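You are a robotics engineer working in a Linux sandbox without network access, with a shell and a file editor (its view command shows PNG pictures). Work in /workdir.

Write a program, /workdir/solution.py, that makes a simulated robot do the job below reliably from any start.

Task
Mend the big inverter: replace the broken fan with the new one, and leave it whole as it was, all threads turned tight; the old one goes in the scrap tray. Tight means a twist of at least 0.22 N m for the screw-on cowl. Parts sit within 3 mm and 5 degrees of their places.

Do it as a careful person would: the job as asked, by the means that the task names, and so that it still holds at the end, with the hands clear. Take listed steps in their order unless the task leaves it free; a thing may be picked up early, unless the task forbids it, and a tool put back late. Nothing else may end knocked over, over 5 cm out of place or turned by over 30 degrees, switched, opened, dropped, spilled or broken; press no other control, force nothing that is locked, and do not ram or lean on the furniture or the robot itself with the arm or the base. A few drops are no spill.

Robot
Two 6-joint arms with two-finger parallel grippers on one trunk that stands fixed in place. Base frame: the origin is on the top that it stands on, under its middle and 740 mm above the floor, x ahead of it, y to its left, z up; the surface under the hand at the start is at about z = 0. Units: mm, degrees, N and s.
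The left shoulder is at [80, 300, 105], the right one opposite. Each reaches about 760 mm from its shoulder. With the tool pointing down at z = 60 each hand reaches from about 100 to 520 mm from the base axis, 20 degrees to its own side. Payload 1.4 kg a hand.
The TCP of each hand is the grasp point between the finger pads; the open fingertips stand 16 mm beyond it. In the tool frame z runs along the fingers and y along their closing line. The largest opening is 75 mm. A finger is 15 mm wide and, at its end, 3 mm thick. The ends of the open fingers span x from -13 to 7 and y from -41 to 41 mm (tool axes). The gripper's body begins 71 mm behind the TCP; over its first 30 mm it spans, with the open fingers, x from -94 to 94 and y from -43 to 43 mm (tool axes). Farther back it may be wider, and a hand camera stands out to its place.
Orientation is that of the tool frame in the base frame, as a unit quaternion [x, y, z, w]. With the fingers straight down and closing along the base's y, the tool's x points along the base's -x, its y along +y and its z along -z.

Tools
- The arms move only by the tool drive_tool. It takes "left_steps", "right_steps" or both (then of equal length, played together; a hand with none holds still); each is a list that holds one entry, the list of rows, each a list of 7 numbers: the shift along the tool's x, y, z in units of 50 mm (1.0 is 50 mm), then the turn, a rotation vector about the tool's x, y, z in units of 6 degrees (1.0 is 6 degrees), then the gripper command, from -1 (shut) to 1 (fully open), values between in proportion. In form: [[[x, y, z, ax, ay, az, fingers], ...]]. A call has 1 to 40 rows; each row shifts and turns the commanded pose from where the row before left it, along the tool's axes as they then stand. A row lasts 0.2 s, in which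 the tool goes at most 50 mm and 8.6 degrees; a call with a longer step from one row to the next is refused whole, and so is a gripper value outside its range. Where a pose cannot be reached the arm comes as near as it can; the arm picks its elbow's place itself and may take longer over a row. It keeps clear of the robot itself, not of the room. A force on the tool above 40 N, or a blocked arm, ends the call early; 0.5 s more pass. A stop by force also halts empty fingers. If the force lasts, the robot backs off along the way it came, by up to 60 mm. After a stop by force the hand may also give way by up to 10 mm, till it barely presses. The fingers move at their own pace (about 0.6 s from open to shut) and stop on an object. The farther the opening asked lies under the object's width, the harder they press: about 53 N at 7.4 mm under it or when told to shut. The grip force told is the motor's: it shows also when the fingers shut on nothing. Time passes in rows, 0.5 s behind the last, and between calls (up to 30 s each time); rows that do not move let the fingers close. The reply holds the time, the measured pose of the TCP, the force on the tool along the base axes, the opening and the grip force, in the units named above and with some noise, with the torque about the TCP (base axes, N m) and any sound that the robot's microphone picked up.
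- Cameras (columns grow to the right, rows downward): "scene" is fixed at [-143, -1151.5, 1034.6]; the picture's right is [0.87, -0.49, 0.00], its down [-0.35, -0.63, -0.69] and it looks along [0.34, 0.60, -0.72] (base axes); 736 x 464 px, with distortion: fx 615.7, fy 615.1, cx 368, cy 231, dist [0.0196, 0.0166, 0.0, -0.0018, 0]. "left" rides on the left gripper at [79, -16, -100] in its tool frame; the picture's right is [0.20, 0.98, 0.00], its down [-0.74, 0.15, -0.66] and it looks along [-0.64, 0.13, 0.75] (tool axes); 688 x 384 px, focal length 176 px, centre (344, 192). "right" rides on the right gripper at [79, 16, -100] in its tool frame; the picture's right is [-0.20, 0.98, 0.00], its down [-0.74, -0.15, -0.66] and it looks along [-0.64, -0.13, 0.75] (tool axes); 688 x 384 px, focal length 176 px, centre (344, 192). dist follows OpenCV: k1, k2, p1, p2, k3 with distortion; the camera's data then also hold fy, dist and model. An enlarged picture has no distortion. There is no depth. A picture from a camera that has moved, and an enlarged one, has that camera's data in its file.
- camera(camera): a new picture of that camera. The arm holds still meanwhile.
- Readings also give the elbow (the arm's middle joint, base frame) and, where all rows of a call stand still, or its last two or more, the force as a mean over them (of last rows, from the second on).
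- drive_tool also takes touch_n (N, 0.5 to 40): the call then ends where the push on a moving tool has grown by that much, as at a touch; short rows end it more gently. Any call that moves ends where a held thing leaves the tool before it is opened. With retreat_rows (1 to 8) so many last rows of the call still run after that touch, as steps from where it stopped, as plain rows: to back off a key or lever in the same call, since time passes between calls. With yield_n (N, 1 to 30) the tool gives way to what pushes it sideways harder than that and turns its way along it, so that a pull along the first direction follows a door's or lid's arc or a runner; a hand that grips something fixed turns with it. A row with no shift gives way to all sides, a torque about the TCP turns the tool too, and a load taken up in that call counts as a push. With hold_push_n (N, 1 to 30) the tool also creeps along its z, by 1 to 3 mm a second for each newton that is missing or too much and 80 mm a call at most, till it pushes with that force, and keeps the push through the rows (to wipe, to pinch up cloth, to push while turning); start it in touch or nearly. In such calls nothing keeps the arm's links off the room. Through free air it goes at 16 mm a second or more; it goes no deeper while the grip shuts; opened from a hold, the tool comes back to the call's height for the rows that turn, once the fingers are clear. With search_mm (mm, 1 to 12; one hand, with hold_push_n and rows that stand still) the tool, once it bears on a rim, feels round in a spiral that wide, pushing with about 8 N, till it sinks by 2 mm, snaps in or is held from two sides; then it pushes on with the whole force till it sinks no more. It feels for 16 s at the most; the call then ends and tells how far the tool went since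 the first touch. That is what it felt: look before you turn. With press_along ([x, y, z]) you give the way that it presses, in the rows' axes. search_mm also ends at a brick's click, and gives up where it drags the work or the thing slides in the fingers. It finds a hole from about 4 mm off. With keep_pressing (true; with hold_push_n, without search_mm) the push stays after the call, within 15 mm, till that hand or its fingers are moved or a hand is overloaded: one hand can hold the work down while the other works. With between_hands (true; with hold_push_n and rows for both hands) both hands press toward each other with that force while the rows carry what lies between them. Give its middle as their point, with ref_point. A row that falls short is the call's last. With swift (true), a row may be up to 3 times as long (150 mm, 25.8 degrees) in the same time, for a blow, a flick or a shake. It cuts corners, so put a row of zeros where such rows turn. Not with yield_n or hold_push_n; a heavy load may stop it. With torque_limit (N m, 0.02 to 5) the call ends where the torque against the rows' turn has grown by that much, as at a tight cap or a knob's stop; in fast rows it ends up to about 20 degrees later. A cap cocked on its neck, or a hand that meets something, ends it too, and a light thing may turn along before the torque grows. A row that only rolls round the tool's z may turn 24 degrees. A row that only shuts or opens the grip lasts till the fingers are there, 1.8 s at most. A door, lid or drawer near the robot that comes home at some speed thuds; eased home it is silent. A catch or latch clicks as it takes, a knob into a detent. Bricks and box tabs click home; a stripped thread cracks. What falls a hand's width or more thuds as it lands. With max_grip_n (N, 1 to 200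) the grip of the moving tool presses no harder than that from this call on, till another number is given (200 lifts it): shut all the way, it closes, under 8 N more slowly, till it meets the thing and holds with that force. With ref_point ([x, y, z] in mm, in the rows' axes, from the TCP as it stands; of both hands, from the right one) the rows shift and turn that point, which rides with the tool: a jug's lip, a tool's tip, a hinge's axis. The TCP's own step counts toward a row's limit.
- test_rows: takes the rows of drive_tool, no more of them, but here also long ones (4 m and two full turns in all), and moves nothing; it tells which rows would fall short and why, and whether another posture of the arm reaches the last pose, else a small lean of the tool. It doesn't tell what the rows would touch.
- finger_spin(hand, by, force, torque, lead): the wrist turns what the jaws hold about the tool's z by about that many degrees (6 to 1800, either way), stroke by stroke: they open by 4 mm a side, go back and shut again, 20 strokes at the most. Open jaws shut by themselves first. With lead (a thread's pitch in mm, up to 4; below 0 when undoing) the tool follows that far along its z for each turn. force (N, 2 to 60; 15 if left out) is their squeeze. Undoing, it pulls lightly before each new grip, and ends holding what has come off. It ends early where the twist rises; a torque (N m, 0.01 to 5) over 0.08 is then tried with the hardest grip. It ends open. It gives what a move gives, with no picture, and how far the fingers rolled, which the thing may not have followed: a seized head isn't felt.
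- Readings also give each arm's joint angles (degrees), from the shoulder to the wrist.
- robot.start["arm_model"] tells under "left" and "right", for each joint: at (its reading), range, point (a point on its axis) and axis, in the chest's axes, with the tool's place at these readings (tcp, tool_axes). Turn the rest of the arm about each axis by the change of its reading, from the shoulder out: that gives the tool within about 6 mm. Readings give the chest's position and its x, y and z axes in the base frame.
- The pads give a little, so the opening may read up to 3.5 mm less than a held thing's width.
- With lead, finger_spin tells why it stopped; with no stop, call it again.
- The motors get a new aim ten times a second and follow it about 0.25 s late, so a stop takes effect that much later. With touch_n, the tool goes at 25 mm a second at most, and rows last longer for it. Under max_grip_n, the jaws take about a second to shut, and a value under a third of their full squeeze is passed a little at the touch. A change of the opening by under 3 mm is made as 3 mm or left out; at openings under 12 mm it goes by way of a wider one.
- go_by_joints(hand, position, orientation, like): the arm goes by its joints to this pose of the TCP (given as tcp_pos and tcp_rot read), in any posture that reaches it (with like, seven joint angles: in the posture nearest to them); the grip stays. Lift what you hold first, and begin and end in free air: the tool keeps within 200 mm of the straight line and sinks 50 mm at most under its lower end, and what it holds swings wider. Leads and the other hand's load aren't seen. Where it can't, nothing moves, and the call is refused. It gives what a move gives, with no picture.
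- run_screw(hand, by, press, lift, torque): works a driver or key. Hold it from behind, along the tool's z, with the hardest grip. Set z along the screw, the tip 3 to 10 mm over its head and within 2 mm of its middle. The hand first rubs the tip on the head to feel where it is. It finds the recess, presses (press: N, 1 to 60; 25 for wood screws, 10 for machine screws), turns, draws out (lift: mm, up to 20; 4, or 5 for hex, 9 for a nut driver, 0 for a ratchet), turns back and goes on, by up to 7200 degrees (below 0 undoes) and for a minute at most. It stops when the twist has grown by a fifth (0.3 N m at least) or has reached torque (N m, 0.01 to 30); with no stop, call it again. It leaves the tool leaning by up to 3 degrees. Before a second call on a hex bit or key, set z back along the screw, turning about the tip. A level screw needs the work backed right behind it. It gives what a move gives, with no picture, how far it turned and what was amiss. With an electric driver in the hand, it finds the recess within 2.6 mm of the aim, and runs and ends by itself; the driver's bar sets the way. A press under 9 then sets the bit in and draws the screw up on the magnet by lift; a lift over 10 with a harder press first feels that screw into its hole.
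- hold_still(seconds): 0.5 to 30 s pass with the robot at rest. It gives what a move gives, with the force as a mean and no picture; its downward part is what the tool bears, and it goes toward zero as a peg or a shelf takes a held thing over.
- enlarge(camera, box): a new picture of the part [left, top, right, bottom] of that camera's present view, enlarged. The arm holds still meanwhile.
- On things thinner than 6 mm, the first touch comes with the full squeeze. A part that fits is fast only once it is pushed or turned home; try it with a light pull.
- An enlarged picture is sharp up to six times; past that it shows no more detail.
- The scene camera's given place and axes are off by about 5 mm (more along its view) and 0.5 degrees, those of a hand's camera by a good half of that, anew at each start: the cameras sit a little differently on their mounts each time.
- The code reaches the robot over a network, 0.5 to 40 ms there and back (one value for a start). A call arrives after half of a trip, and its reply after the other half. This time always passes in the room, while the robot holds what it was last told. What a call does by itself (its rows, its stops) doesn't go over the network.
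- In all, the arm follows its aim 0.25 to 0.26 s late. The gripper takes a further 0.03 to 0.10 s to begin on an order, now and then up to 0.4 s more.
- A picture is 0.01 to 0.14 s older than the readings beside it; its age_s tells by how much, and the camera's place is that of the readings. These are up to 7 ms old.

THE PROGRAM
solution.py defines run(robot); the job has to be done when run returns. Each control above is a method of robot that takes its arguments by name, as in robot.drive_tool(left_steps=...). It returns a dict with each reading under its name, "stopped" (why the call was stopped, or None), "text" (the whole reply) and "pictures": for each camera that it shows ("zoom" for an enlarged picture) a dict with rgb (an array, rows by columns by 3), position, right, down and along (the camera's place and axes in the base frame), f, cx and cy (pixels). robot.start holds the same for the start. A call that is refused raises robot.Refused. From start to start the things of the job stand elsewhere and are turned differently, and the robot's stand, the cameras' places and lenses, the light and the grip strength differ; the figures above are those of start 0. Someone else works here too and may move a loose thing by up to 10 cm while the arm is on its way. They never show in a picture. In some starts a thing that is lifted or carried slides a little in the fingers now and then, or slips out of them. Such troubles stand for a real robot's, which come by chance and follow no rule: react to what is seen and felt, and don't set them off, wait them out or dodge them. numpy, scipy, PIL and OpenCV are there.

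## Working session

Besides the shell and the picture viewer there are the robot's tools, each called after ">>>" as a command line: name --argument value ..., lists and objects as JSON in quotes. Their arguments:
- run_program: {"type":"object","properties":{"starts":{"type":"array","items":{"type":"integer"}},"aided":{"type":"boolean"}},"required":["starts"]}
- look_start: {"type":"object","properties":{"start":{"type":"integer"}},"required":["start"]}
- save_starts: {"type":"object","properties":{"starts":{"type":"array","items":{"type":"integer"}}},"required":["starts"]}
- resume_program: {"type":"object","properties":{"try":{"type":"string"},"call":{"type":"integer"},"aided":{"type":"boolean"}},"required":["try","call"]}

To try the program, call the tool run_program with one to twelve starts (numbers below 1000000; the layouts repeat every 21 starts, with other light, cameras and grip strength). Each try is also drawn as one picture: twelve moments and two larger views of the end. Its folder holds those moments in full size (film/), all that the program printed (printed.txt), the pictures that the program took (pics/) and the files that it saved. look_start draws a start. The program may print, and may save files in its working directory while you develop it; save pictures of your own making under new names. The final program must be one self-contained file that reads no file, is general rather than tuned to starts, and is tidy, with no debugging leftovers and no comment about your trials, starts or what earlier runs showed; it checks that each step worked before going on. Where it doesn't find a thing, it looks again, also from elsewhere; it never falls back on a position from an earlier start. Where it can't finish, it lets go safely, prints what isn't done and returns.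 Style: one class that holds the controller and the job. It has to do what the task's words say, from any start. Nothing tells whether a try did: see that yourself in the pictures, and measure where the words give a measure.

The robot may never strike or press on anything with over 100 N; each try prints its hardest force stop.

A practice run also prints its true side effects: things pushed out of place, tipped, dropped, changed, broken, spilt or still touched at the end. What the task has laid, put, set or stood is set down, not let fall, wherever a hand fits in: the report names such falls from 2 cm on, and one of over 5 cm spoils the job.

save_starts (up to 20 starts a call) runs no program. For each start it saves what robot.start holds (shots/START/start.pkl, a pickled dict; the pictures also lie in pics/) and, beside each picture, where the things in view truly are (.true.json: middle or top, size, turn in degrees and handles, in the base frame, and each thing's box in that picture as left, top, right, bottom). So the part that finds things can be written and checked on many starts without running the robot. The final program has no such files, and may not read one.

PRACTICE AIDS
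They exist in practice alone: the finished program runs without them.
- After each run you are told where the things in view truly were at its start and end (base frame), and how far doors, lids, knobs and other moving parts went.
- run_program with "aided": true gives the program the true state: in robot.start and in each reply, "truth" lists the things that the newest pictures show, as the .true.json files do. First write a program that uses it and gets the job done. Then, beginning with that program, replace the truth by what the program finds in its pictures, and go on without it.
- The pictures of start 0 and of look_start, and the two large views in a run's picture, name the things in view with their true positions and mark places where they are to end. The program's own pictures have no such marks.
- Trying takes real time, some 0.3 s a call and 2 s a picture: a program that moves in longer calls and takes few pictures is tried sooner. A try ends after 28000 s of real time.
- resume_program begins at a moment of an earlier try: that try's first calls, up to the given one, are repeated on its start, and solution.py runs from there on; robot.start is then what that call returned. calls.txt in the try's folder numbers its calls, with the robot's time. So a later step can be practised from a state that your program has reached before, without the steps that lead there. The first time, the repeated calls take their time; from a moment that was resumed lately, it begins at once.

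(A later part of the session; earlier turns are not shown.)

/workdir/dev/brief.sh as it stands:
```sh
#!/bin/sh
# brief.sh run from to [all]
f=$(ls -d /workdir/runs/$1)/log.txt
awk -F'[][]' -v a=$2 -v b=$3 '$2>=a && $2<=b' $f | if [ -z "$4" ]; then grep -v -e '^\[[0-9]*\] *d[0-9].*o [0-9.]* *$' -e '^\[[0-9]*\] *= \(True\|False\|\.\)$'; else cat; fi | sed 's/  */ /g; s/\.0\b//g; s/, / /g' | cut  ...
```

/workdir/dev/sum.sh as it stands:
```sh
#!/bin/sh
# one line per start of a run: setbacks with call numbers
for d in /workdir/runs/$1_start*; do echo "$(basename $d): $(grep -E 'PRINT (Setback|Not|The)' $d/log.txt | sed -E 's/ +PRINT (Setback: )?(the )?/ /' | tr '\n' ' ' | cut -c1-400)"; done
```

>>> run_program --starts '[21,22,23,24,25,26,27,28,29,30,31,35]' --aided true

```text
start 21: the program ran to its end; ended at 589 s after 469 calls; force stops 0; side effects: none; picture: runs/024_start21/film.png
truly, at the start (base frame, mm): big inverter middle [292.0, -315.0, 49.0], turned -123.0 degrees; new fan middle [253.0, -46.0, 21.0], turned -151.0 degrees; screw-on cowl middle [267.0, -353.0, 118.0], turned -123.0 degrees; mend scrap top [198.0, -585.0, 4.0], turned -67.0 degrees; leaflet middle [644.0, -352.0, 203.0], turned -91.0 degrees; scrap tray middle [198.0, -585.0, 15.0], turned -67.0 degrees
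truly, at the end (base frame, mm): big inverter middle [292.0, -315.0, 49.0], turned -123.0 degrees; screw-on cowl middle [267.0, -353.0, 118.0], turned -108.0 degrees; broken fan middle [199.0, -584.0, 25.0], turned -157.0 degrees; mend scrap top [198.0, -585.0, 4.0], turned -67.0 degrees; scrap tray middle [198.0, -585.0, 15.0], turned -67.0 degrees; leaflet middle [644.0, -352.0, 203.0], turned -91.0 degrees

start 22: the program ran to its end; ended at 694 s after 566 calls; force stops 0; side effects: none; picture: runs/024_start22/film.png
truly, at the start (base frame, mm): big inverter middle [332.0, -179.0, 49.0], turned -110.0 degrees; new fan middle [148.0, 126.0, 21.0], turned -136.0 degrees; screw-on cowl middle [317.0, -221.0, 118.0], turned -106.0 degrees; mend scrap top [344.0, -570.0, 4.0], turned -99.0 degrees; leaflet middle [655.0, -217.0, 203.0], turned -90.0 degrees; scrap tray middle [344.0, -570.0, 15.0], turned -99.0 degrees
truly, at the end (base frame, mm): big inverter middle [332.0, -179.0, 49.0], turned -110.0 degrees; screw-on cowl middle [317.0, -221.0, 118.0], turned -66.0 degrees; broken fan middle [346.0, -572.0, 25.0], turned 170.0 degrees; mend scrap top [344.0, -570.0, 4.0], turned -99.0 degrees; scrap tray middle [344.0, -570.0, 15.0], turned -99.0 degrees; leaflet middle [655.0, -217.0, 203.0], turned -90.0 degrees

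start 23: the program ran to its end; ended at 728 s after 584 calls; force stops 0; side effects: none; picture: runs/024_start23/film.png
truly, at the start (base frame, mm): big inverter middle [338.0, -162.0, 49.0], turned -58.0 degrees; new fan middle [451.0, 57.0, 21.0], turned 173.0 degrees; screw-on cowl middle [362.0, -200.0, 118.0], turned -58.0 degrees; mend scrap top [431.0, -522.0, 4.0], turned -104.0 degrees; leaflet middle [650.0, -243.0, 203.0], turned -91.0 degrees; scrap tray middle [431.0, -522.0, 15.0], turned -104.0 degrees
truly, at the end (base frame, mm): big inverter middle [338.0, -162.0, 49.0], turned -58.0 degrees; new fan middle [362.0, -200.0, 76.0], turned 122.0 degrees; screw-on cowl middle [362.0, -200.0, 118.0], turned -74.0 degrees; broken fan middle [430.0, -521.0, 25.0], turned -104.0 degrees; mend scrap top [431.0, -522.0, 4.0], turned -104.0 degrees; scrap tray middle [431.0, -522.0, 15.0], turned -104.0 degrees; leaflet middle [650.0, -243.0, 203.0], turned -91.0 degrees
Setback: the new fan slipped out of the hand.

start 24: the program ran to its end; ended at 458 s after 402 calls; force stops 0; side effects: none; picture: runs/024_start24/film.png
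truly, at the start (base frame, mm): big inverter middle [300.0, -354.0, 49.0], turned -75.0 degrees; new fan middle [349.0, -87.0, 21.0], turned 113.0 degrees; screw-on cowl middle [312.0, -397.0, 118.0], turned -75.0 degrees; mend scrap top [235.0, -614.0, 4.0], turned -82.0 degrees; scrap tray middle [235.0, -614.0, 15.0], turned -82.0 degrees
truly, at the end (base frame, mm): big inverter middle [300.0, -354.0, 49.0], turned -75.0 degrees; dust filter middle [312.0, -399.0, 102.0], turned -75.0 degrees; screw-on cowl middle [403.0, -599.0, 32.0], turned -120.0 degrees; broken fan middle [234.0, -611.0, 25.0], turned -82.0 degrees; mend scrap top [235.0, -614.0, 4.0], turned -82.0 degrees; scrap tray middle [235.0, -614.0, 15.0], turned -82.0 degrees; leaflet middle [633.0, -303.0, 203.0], turned -90.0 degrees
Setback: the inverter was not where it had been.
Setback: the inverter was not where it had been.
Setback: the inverter was not where it had been.
Not done: screw the cowl on tight.

start 25: the program ran to its end; ended at 196 s after 153 calls; force stops 6, the hardest at 47 N; side effects: mend cowl is still touched; picture: runs/024_start25/film.png
truly, at the start (base frame, mm): big inverter middle [324.0, -163.0, 49.0], turned -51.0 degrees; new fan middle [132.0, 170.0, 21.0], turned -113.0 degrees; screw-on cowl middle [352.0, -197.0, 118.0], turned -51.0 degrees; mend scrap top [334.0, -570.0, 4.0], turned -99.0 degrees; leaflet middle [654.0, -164.0, 203.0], turned -87.0 degrees; scrap tray middle [334.0, -570.0, 15.0], turned -99.0 degrees
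truly, at the end (base frame, mm): big inverter middle [324.0, -163.0, 49.0], turned -51.0 degrees; dust filter middle [352.0, -197.0, 102.0], turned -51.0 degrees; new fan middle [132.0, 170.0, 21.0], turned -113.0 degrees; screw-on cowl middle [205.0, -77.0, 115.0], turned -32.0 degrees; mend scrap top [334.0, -570.0, 4.0], turned -99.0 degrees
Setback: the right hand met something: stopped in row 2 (right hand): the force on the tool passed its limit at 44 N (the readings are from after the stop); the commanded pose is now the measured one.
Setback: the right hand met something: stopped in row 1 (right hand): the force on the tool passed its limit at 45 N (the readings are from after the stop); the commanded pose is now the measured one.
Setback: the right hand met something: stopped in row 1 (right hand): the force on the tool passed its limit at 47 N (the readings are from after the stop); the commanded pose is now the measured one.
Not done: take the cowl off, take the filter out, scrap the old fan, fit the new fan, put the filter back, screw the cowl on tight.
Setback: the right hand met something: stopped in row 1 (right hand): the force on the tool passed its limit at 42 N (the readings are from after the stop); the commanded pose is now the measured one.
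Setback: the right hand met something: stopped in row 1 (right hand): the force on the tool passed its limit at 41 N (the readings are from after the stop); the commanded pose is now the measured one.
Setback: the right hand met something: stopped in row 1 (right hand): the force on the tool passed its limit at 44 N (the readings are from after the stop); the commanded pose is now the measured one.
The right hand stays where it is: the right hand met something: stopped in row 1 (right hand): the force on the tool passed its limit at 44 N (the readings are from after the stop); the commanded pose is now the measured one.

start 26: the program ran to its end; ended at 595 s after 485 calls; force stops 0; side effects: none; picture: runs/024_start26/film.png
truly, at the start (base frame, mm): big inverter middle [356.0, -313.0, 49.0], turned -137.0 degrees; new fan middle [307.0, -90.0, 21.0], turned 26.0 degrees; screw-on cowl middle [323.0, -344.0, 118.0], turned -129.0 degrees; mend scrap top [273.0, -618.0, 4.0], turned -114.0 degrees; leaflet middle [648.0, -319.0, 203.0], turned -89.0 degrees; scrap tray middle [273.0, -618.0, 15.0], turned -114.0 degrees
truly, at the end (base frame, mm): big inverter middle [356.0, -313.0, 49.0], turned -137.0 degrees; screw-on cowl middle [323.0, -344.0, 118.0], turned -92.0 degrees; broken fan middle [273.0, -618.0, 25.0], turned 156.0 degrees; mend scrap top [273.0, -618.0, 4.0], turned -114.0 degrees; scrap tray middle [273.0, -618.0, 15.0], turned -114.0 degrees; leaflet middle [648.0, -319.0, 203.0], turned -89.0 degrees

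start 27: the program ran to its end; ended at 660 s after 525 calls; force stops 0; side effects: none; picture: runs/024_start27/film.png
truly, at the start (base frame, mm): big inverter middle [344.0, -263.0, 49.0], turned -73.0 degrees; new fan middle [334.0, -36.0, 21.0], turned -41.0 degrees; screw-on cowl middle [357.0, -306.0, 118.0], turned -73.0 degrees; mend scrap top [256.0, -532.0, 4.0], turned -81.0 degrees; scrap tray middle [256.0, -532.0, 15.0], turned -81.0 degrees; leaflet middle [658.0, -331.0, 203.0], turned -92.0 degrees
truly, at the end (base frame, mm): big inverter middle [344.0, -263.0, 49.0], turned -73.0 degrees; screw-on cowl middle [357.0, -306.0, 118.0], turned 137.0 degrees; broken fan middle [244.0, -515.0, 25.0], turned -142.0 degrees; mend scrap top [257.0, -532.0, 4.0], turned -81.0 degrees; scrap tray middle [257.0, -532.0, 15.0], turned -81.0 degrees; leaflet middle [658.0, -331.0, 203.0], turned -92.0 degrees
Setback: something is in the way of the old fan.

start 28: the program ran to its end; ended at 323 s after 308 calls; force stops 0; side effects: none; picture: runs/024_start28/film.png
truly, at the start (base frame, mm): big inverter middle [323.0, -196.0, 49.0], turned -158.0 degrees; new fan middle [133.0, 89.0, 21.0], turned -63.0 degrees; screw-on cowl middle [282.0, -213.0, 118.0], turned -154.0 degrees; mend scrap top [210.0, -457.0, 4.0], turned -124.0 degrees; leaflet middle [657.0, -190.0, 203.0], turned -91.0 degrees; scrap tray middle [210.0, -457.0, 15.0], turned -124.0 degrees
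truly, at the end (base frame, mm): big inverter middle [323.0, -196.0, 49.0], turned -158.0 degrees; dust filter middle [406.0, -360.0, 17.0], turned 180.0 degrees; new fan middle [133.0, 89.0, 21.0], turned -63.0 degrees; screw-on cowl middle [279.0, -15.0, 32.0], turned -119.0 degrees; broken fan middle [279.0, -214.0, 94.0], turned -158.0 degrees; mend scrap top [210.0, -457.0, 4.0], turned -124.0 degrees; scrap tray middle [210.0, -457.0, 15.0], turned -124.0 degrees; leaflet middle [657.0, -190.0, 203.0], turned -91.0 degrees
Setback: the old fan was not found.
Setback: no grip on the old fan is within reach.
Setback: no grip on the old fan is within reach.
Not done: scrap the old fan, fit the new fan, put the filter back, screw the cowl on tight.

start 29: the program ran to its end; ended at 601 s after 484 calls; force stops 0; side effects: none; picture: runs/024_start29/film.png
truly, at the start (base frame, mm): big inverter middle [243.0, -153.0, 49.0], turned -78.0 degrees; new fan middle [460.0, 61.0, 21.0], turned -74.0 degrees; screw-on cowl middle [252.0, -197.0, 118.0], turned -77.0 degrees; mend scrap top [435.0, -467.0, 4.0], turned -127.0 degrees; scrap tray middle [435.0, -467.0, 15.0], turned -127.0 degrees; leaflet middle [658.0, -163.0, 203.0], turned -92.0 degrees
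truly, at the end (base frame, mm): big inverter middle [243.0, -153.0, 49.0], turned -78.0 degrees; new fan middle [252.0, -197.0, 76.0], turned -78.0 degrees; screw-on cowl middle [252.0, -197.0, 118.0], turned -62.0 degrees; broken fan middle [435.0, -466.0, 25.0], turned -127.0 degrees; mend scrap top [435.0, -467.0, 4.0], turned -127.0 degrees; scrap tray middle [435.0, -467.0, 15.0], turned -127.0 degrees; leaflet middle [658.0, -163.0, 203.0], turned -92.0 degrees

start 30: the program ran to its end; ended at 599 s after 476 calls; force stops 0; side effects: none; picture: runs/024_start30/film.png
truly, at the start (base frame, mm): big inverter middle [344.0, -149.0, 49.0], turned -96.0 degrees; new fan middle [99.0, 9.0, 21.0], turned 87.0 degrees; screw-on cowl middle [339.0, -194.0, 118.0], turned -88.0 degrees; mend scrap top [297.0, -566.0, 4.0], turned -53.0 degrees; scrap tray middle [297.0, -566.0, 15.0], turned -53.0 degrees; leaflet middle [645.0, -235.0, 203.0], turned -93.0 degrees
truly, at the end (base frame, mm): big inverter middle [344.0, -149.0, 49.0], turned -96.0 degrees; screw-on cowl middle [340.0, -194.0, 118.0], turned -66.0 degrees; broken fan middle [296.0, -567.0, 25.0], turned -144.0 degrees; mend scrap top [297.0, -566.0, 4.0], turned -53.0 degrees; scrap tray middle [297.0, -566.0, 15.0], turned -53.0 degrees; leaflet middle [645.0, -235.0, 203.0], turned -93.0 degrees

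start 31: the program ran to its end; ended at 601 s after 491 calls; force stops 0; side effects: none; picture: runs/024_start31/film.png
truly, at the start (base frame, mm): big inverter middle [277.0, -156.0, 49.0], turned -162.0 degrees; new fan middle [299.0, 188.0, 21.0], turned -85.0 degrees; screw-on cowl middle [234.0, -170.0, 118.0], turned -162.0 degrees; mend scrap top [422.0, -478.0, 4.0], turned -72.0 degrees; scrap tray middle [422.0, -478.0, 15.0], turned -72.0 degrees; leaflet middle [646.0, -137.0, 203.0], turned -89.0 degrees
truly, at the end (base frame, mm): big inverter middle [277.0, -156.0, 49.0], turned -162.0 degrees; new fan middle [234.0, -170.0, 76.0], turned -162.0 degrees; screw-on cowl middle [234.0, -170.0, 118.0], turned -147.0 degrees; broken fan middle [421.0, -477.0, 25.0], turned 109.0 degrees; mend scrap top [422.0, -478.0, 4.0], turned -72.0 degrees; scrap tray middle [422.0, -478.0, 15.0], turned -72.0 degrees; leaflet middle [646.0, -137.0, 203.0], turned -89.0 degrees

start 35: the program ran to its end; ended at 703 s after 585 calls; force stops 0; side effects: none; picture: runs/024_start35/film.png
truly, at the start (base frame, mm): big inverter middle [358.0, -151.0, 49.0], turned -91.0 degrees; new fan middle [298.0, 196.0, 21.0], turned 77.0 degrees; screw-on cowl middle [358.0, -196.0, 118.0], turned -91.0 degrees; mend scrap top [365.0, -539.0, 4.0], turned -119.0 degrees; scrap tray middle [365.0, -539.0, 15.0], turned -119.0 degrees; leaflet middle [657.0, -87.0, 203.0], turned -93.0 degrees
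truly, at the end (base frame, mm): big inverter middle [358.0, -151.0, 49.0], turned -91.0 degrees; new fan middle [358.0, -196.0, 76.0], turned 90.0 degrees; screw-on cowl middle [358.0, -196.0, 118.0], turned -76.0 degrees; broken fan middle [364.0, -540.0, 25.0], turned -119.0 degrees; mend scrap top [365.0, -539.0, 4.0], turned -119.0 degrees; scrap tray middle [365.0, -539.0, 15.0], turned -119.0 degrees
Setback: the old fan slipped out of the hand.
```

```bash
cd /workdir; dev/sum.sh 024 | cut -c1-170 | grep '\['; echo; n=$(grep -m1 'PRINT Setback' runs/024_start25/log.txt | sed -E 's/^\[([0-9]+)\].*/\1/'); dev/brief.sh 024_start25 $((n-12)) $((n+4)) all | cut -c1-170 | grep -v -e '= ' -e TRUTH; grep -E 'v[0-9]+ inverter' runs/024_start24/log.txt | sed 's/  */ /g; s/\.0\b//g; s/, / /g' | cut -c1-75
```

```text
024_start23: [274] new fan slipped out of the hand. 
024_start24: [353] inverter was not where it had been. [364] inverter was not where it had been. [374] inverter was not where it had been. [374] Not done: screw the cowl 
024_start25: [133] right hand met something: stopped in row 2 (right hand): the force on the tool passed its limit at 44 N (the readings are from after the stop); the com
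024_start27: [244] something is in the way of the old fan. 
024_start28: [308] old fan was not found. [308] no grip on the old fan is within reach. [308] no grip on the old fan is within reach. [308] Not done: scrap the old fan, f
024_start35: [230] old fan slipped out of the hand. 

[121] d2 <352.1 -199.9 157.3 y65.6 l20.2> e [ 0.5 0.6 -1.8 0. -0.3 0.1] F [0.8 -0.1 -2.6] Tz 0.01 o 74.9 
[122] d26 <348.9 -194.3 158 y-24.3 l19.7> e [-1.1 1.3 -0.1 0.4 -0. 1.6] F [3.6 1.4 1.6] Tz 0.08 o 74.9 
[122] look right cowl
[123] v24 cowl OK <353.5 -197.1 91.7 y-114.9 l0.1> 0.92 110 truth ([352 -197] 91 -115 0)
[124] d1 <349.7 -194.7 157.4 y-25.8 l20> e [-0.4 0.2 0.8 0.5 -0.2 -0.8] F [-1.3 -0.3 0.4] Tz 0.05 o 74.9 
[124] clasp right cowl <-0 -3.4 64.9 y90 l20>
[125] d1 <349.4 -195.2 157.3 y-25.7 l20> e [-0.8 0. 0.7 0.4 -0.1 -0.7] F [3.2 2.3 6.4] Tz 0.06 o 47.2 
[125] twist 91.10
[126] d16 <351.5 -200.4 158.4 y63 l20> e [ 0. -0.9 1.2 -0.1 -0.3 -3.4] F [-4.3 0 -2.1] Tz -0.06 o 47.2 
[127] d8 <353.6 -200.1 172.7 y62.6 l20.7> e [ 2.1 -0.2 0.3 0.2 -0.7 -0.9] F [-3.6 -1.1 -3.6] Tz 0.07 o 47.2 
[128] d4 <356.1 -199.9 200.2 y62.1 l21.7> e [ 2.5 0. -0.5 0.3 -1.3 -0.9] F [-4.4 -1.5 -4.6] Tz 0.05 o 47.2 
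[128] check_load right
[129] v25 cowl OK <360.7 -196.2 134.2 y-27.9 l2.4> 0.89 97 ('slid' array([ 1.  -0.2 0.3 -0.  0.5 -0.8])) truth ([358 -197] 131 -28 2)
[129] set_down right .
[129] approach right <203 -82 66.2 y59.1 l20.5> 72
[131] d8 <207.5 -79.9 198.1 y59.2 l19.9> e [ 3.3 2.9 -2.2 -0.6 0.1 0.3] F [2.6 2.5 2.5] Tz 0.06 o 47.2 
[132] d5 <203.2 -83.7 148.4 y58.2 l20.8> e [-1.3 -0.8 10.2 0.4 -0. -0.6] F [-7.9 -3.2 37.7] Tz 0.05 o 47.9 
[133] d2 <202.1 -81.1 151.3 y58.4 l21.9> e [-2. 1.5 13.1 1.6 -0.2 -0.1] F [-5.1 -4.4 11.1] Tz 0.09 o 48.3 STOP row 2 the force on the tool passed its limit ['stops so far
[133] PRINT Setback: the right hand met something: stopped in row 2 (right hand): the force on the tool passed its limit at 44 N (the readings are from after the stop); t
[133] set_down right .
[133] approach right <203 -82 66.2 y59.1 l20.5> 72
[135] d1 <202.2 -80.6 151.6 y58.4 l20.8> e [-0.6 1.1 0.3 0.5 0.3 -0.5] F [-4 -3.8 9.3] Tz 0.03 o 48.3 ['stops so far: 1 the hardest at 44 N']
[136] d1 <201.4 -81.8 146 y58.4 l21> e [-1.2 -0.2 7.8 0.7 0.2 -0.5] F [-4.1 -2.1 34] Tz -0.07 o 48.3 ['stops so far: 1 the hardest at 44 N']
[137] d1 <201.3 -79.8 149.4 y58.7 l22.1> e [-1.3 1.8 11.2 1.7 -0.4 -0.4] F [-5.2 -3.5 11.3] Tz 0.05 o 49 STOP row 1 the force on the tool passed its limit ['stops so far:
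[137] PRINT Setback: the right hand met something: stopped in row 1 (right hand): the force on the tool passed its limit at 45 N (the readings are from after the stop); t
[137] set_down right .
[137] approach right <203 -82 66.2 y59.1 l20.5> 72
[33] v7 inverter OK <314.8 -394.6 0.7 y-76 l0.1> 1.00 32 truth ([300 -354] 
[159] v25 inverter OK <313.2 -393.5 0.7 y-76 l0.4> 0.90 79 truth ([300 -354
[201] v31 inverter OK <315 -394.7 0.9 y-75.7 l0.3> 0.87 143 truth ([300 -35
[261] v41 inverter OK <314.2 -392.9 1.4 y-75.5 l0.1> 0.89 93 truth ([300 -3
[307] v45 inverter OK <313.5 -395 1.1 y-75.9 l0.4> 0.87 62 truth ([300 -354
[324] v46 inverter OK <314.5 -393.7 1.3 y-76.1 l0.2> 0.78 74 truth ([300 -3
[349] v51 inverter FAIL <314.4 -394.6 0.8 y-76 l0> 0.42 20 truth ([300 -354
[353] v52 inverter OK <314.1 -393.8 0.8 y-75.7 l0.4> 0.91 58 truth ([300 -3
[359] v54 inverter FAIL <315.8 -395.3 0.2 y-76 l0.1> 0.39 20 truth ([300 -3
[364] v55 inverter OK <313.5 -394.4 0.8 y-75.9 l0.6> 0.87 52 truth ([300 -3
[370] v57 inverter FAIL <314.8 -393.2 1.6 y-76.2 l0.2> 0.42 21 truth ([300 
[374] v58 inverter OK <313.7 -393.6 0.7 y-76.4 l0.6> 0.89 56 truth ([300 -3
```

```bash
cd /workdir && grep -E 'v[0-9]+ inverter' runs/024_start25/log.txt | sed 's/  */ /g; s/\.0\b//g; s/, / /g' | cut -c1-105; for d in runs/024_* runs/023_*; do grep -m1 -E 'v[0-9]+ inverter' $d/log.txt | awk '{printf "%s/%s ", $10, $11}'; done; echo; n=$(grep -m1 -E 'v[0-9]+ inverter' runs/024_start25/log.txt | sed -E 's/.* v([0-9]+) .*/\1/'); python3 dev/ov.py 24.25:$n 24.24:7 24.24:51 24.24:52; dev/brief.sh 024_start27 222 246 all | cut -c1-150 | grep -E 'v[0-9]|STOP|lower|= [0-9]'; dev/brief.sh 024_start28 196 308 all | cut -c1-150 | grep -E 'v[0-9]|STOP|heard' | head -12
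```

```text
[42] v13 inverter OK <355.4 -203.3 -0.1 y38.8 l0.1> 0.66 25 truth ([324 -163] 0 -51 0)
1.00/41 1.00/50 0.72/31 1.00/32 0.66/25 0.94/50 0.78/31 0.93/53 0.98/42 0.87/47 1.00/55 0.89/47 0.97/56 0.96/43 1.00/42 1.00/48 0.93/43 0.91/39 0.77/27 0.94/49 0.98/51 0.97/38 0.90/35 1.00/39 
[224] v34 old fan OK <362.3 -302.5 104.3 y-72 l0.9> 0.90 76 ('slid' array([-0.1 -0.1 -0.2 0.4 0.1 0.2])) truth ([361 -305] 102 -72 1)
[230] v35 old fan OK <259 -534 50.9 y-171.2 l9.1> 0.56 29 ('slid' array([-8.1 -0.7 -1.6 -0.2 9.3 0. ])) truth ([257 -526] 42 -172 1)
[231] v36 tray OK <258.2 -533.2 1.9 y-81 l0.1> 0.87 47 truth ([256 -532] 0 -81 0)
[234] lower right <256.2 -516.7 45.7 y-80.9 l19.6> 14
[241] d2 <256.8 -518.9 57.8 y-81.2 l20> e [ 0.6 -2.2 3.9 -0.3 -0.5 -0.2] F [0.6 -0.8 1.1] Tz -0.04 o 35 STOP row 2 the force on the tool changed by as
[242] d3 <257.4 -519.8 57.2 y-81.2 l20.1> e [ 1.4 -2.9 8.8 -0.5 -0.5 -0.1] F [-2.6 1.5 -0.2] Tz -0.02 o 35 STOP row 3 the force on the tool changed by
[243] d4 <257.2 -520.8 56.1 y-81 l20.1> e [ 1.6 -3.5 13.2 -0.5 -0.3 0.1] F [-4 3.8 -1.8] Tz 0.02 o 35 STOP row 3 the force on the tool changed by as m
[243] = 10.38
[197] v30 filter OK <406.3 -361.2 1.5 y179.3 l0.4> 0.92 128 truth ([406 -360] 0 180 0)
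[201] v31 inverter OK <283.6 -210.7 1.1 y-158 l0.1> 0.95 158 truth ([323 -196] 0 -158 0)
[202] v32 old fan OK <283.1 -210.6 56.3 y-158.1 l0.2> 0.99 76 truth ([282 -213] 55 -158 0)
[207] v33 old fan OK <283.7 -210.9 56.3 y-158.2 l0.3> 0.96 66 truth ([282 -213] 55 -158 0)
[215] d4 <283.1 -210.2 110.6 y22.2 l10.3> e [ 0.7 0.8 -1.9 -0.1 -0. 0.2] F [-4.3 -2.4 -3.1] Tz -0.05 o 11.2 ['heard: pop']
[217] v34 old fan OK <285.3 -209.7 83.8 y-157 l1.5> 0.95 89 ('slid' array([ 5.3 -0.7 22.1 0.6 -0.3 -0.9])) truth ([279 -214] 69 -157 12)
[219] d3 <284.3 -209.4 153.1 y22.3 l11> e [ 0. -0.1 -29.5 -0. 0. -0. ] F [0.2 -0.6 -0.8] Tz 0 o 0 STOP row 1 the held thing left the tool; the comma 
[223] v35 old fan FAIL <274.4 -215.2 90.5 y-67.1 l1.2> 0.52 53 truth ([279 -214] 65 -158 17)
[224] v36 old fan FAIL <305.4 -202.4 -0.6 y-139.3 l0.4> 0.36 13 truth ([279 -214] 65 -158 17)
[225] v37 old fan FAIL <331.4 -300.6 94.4 y-158.4 l0.3> 0.33 34 truth ([279 -214] 65 -158 17)
[227] v38 old fan FAIL <276.5 -240.8 89.1 y-68.5 l0.7> 0.41 38 truth ([279 -214] 65 -158 17)
[228] v39 old fan FAIL <233.9 -123.7 84.9 y-110.6 l1> 0.47 46 truth ([279 -214] 65 -158 17)
```

View /workdir/pics/a.png

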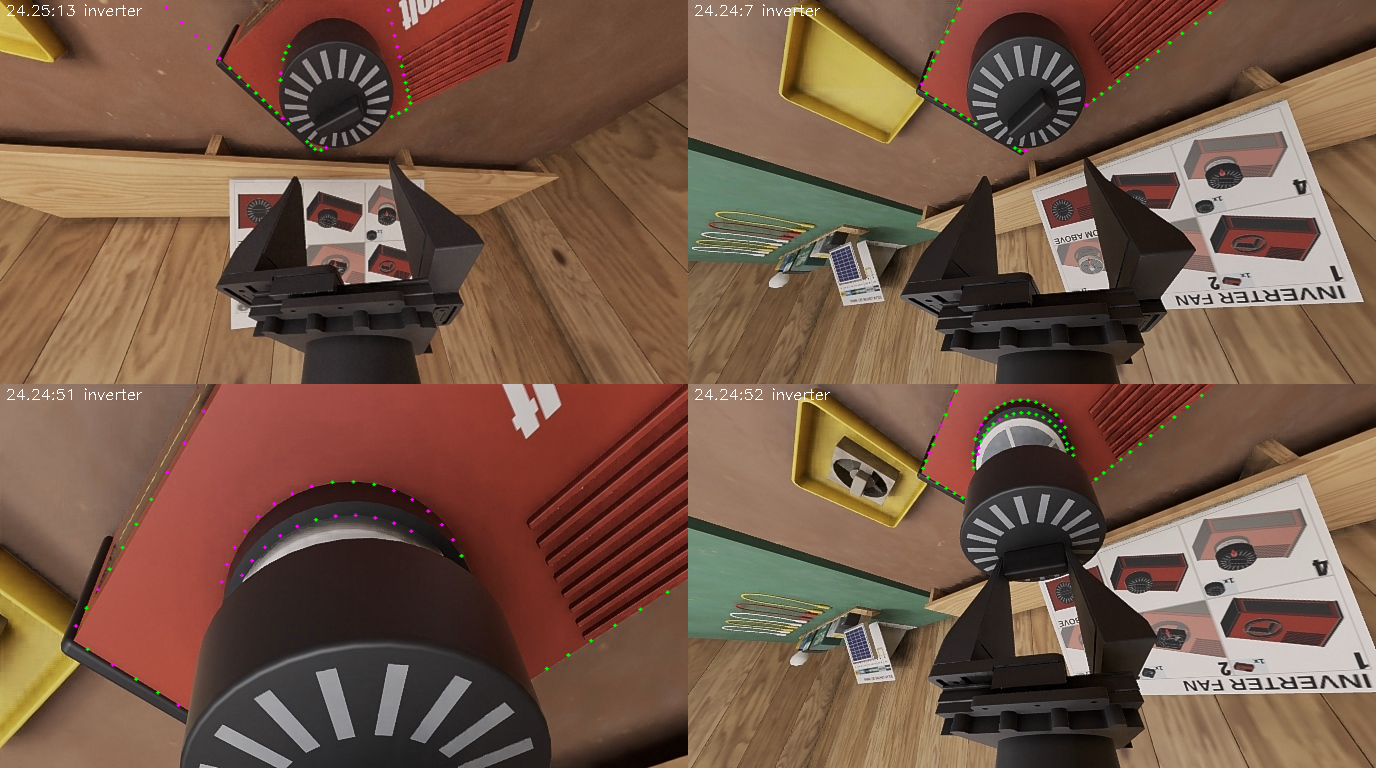

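```bash
cd /workdir && dev/brief.sh 024_start28 211 220 all | cut -c1-170 | grep -v '= '; python3 dev/ov.py 24.27:34 24.27:35 24.28:34 24.28:35r
```

```text
[211] d2 <282.7 -212.2 114.1 y21.7 l10.4> e [ 0.4 0.4 0.5 0.1 -0.1 0.1] F [-0.8 -0.6 2.2] Tz -0.04 o 29 
[212] d2 <282.3 -210.8 107.5 y22 l10.2> e [ 0.3 1. -0.1 0. 0.1 0.1] F [-0.1 0 2.3] Tz -0.02 o 29 
[213] d2 <281.9 -210.8 100.9 y22 l10.2> e [-0. 0.9 -0.7 0. 0.1 0.3] F [-0.4 0 2.1] Tz -0.01 o 29 
[213] clasp right old fan <1.7 -0 45.3 y180 l10>
[214] d1 <282.3 -210.7 100.5 y22 l10.4> e [ 0.7 0.1 -1.2 -0.2 -0.1 0.2] F [4.5 1.4 5.1] Tz 0.02 o 11.2 
[215] d4 <283.1 -210.2 110.6 y22.2 l10.3> e [ 0.7 0.8 -1.9 -0.1 -0. 0.2] F [-4.3 -2.4 -3.1] Tz -0.05 o 11.2 ['heard: pop']
[216] d6 <284.3 -209.4 150.6 y22.3 l11> e [ 1.2 0.7 -2. 0.2 -0.7 0.1] F [-3.3 -1.1 -3.4] Tz 0.01 o 12.2 
[216] check_load right
[217] v34 old fan OK <285.3 -209.7 83.8 y-157 l1.5> 0.95 89 ('slid' array([ 5.3 -0.7 22.1 0.6 -0.3 -0.9])) truth ([279 -214] 69 -157 12)
[217] approach right <212.8 -466.6 70.9 y-35.4 l9.8> 45
[219] d3 <284.3 -209.4 153.1 y22.3 l11> e [ 0. -0.1 -29.5 -0. 0. -0. ] F [0.2 -0.6 -0.8] Tz 0 o 0 STOP row 1 the held thing left the tool; the comma 
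[219] find_fallen right
[220] d1 <284.2 -209.5 153.1 y22.3 l11> e [ 0. -0.1 0. -0. 0. -0. ] F [1 -0.1 -0.5] Tz 0.04 o 74.9 
```

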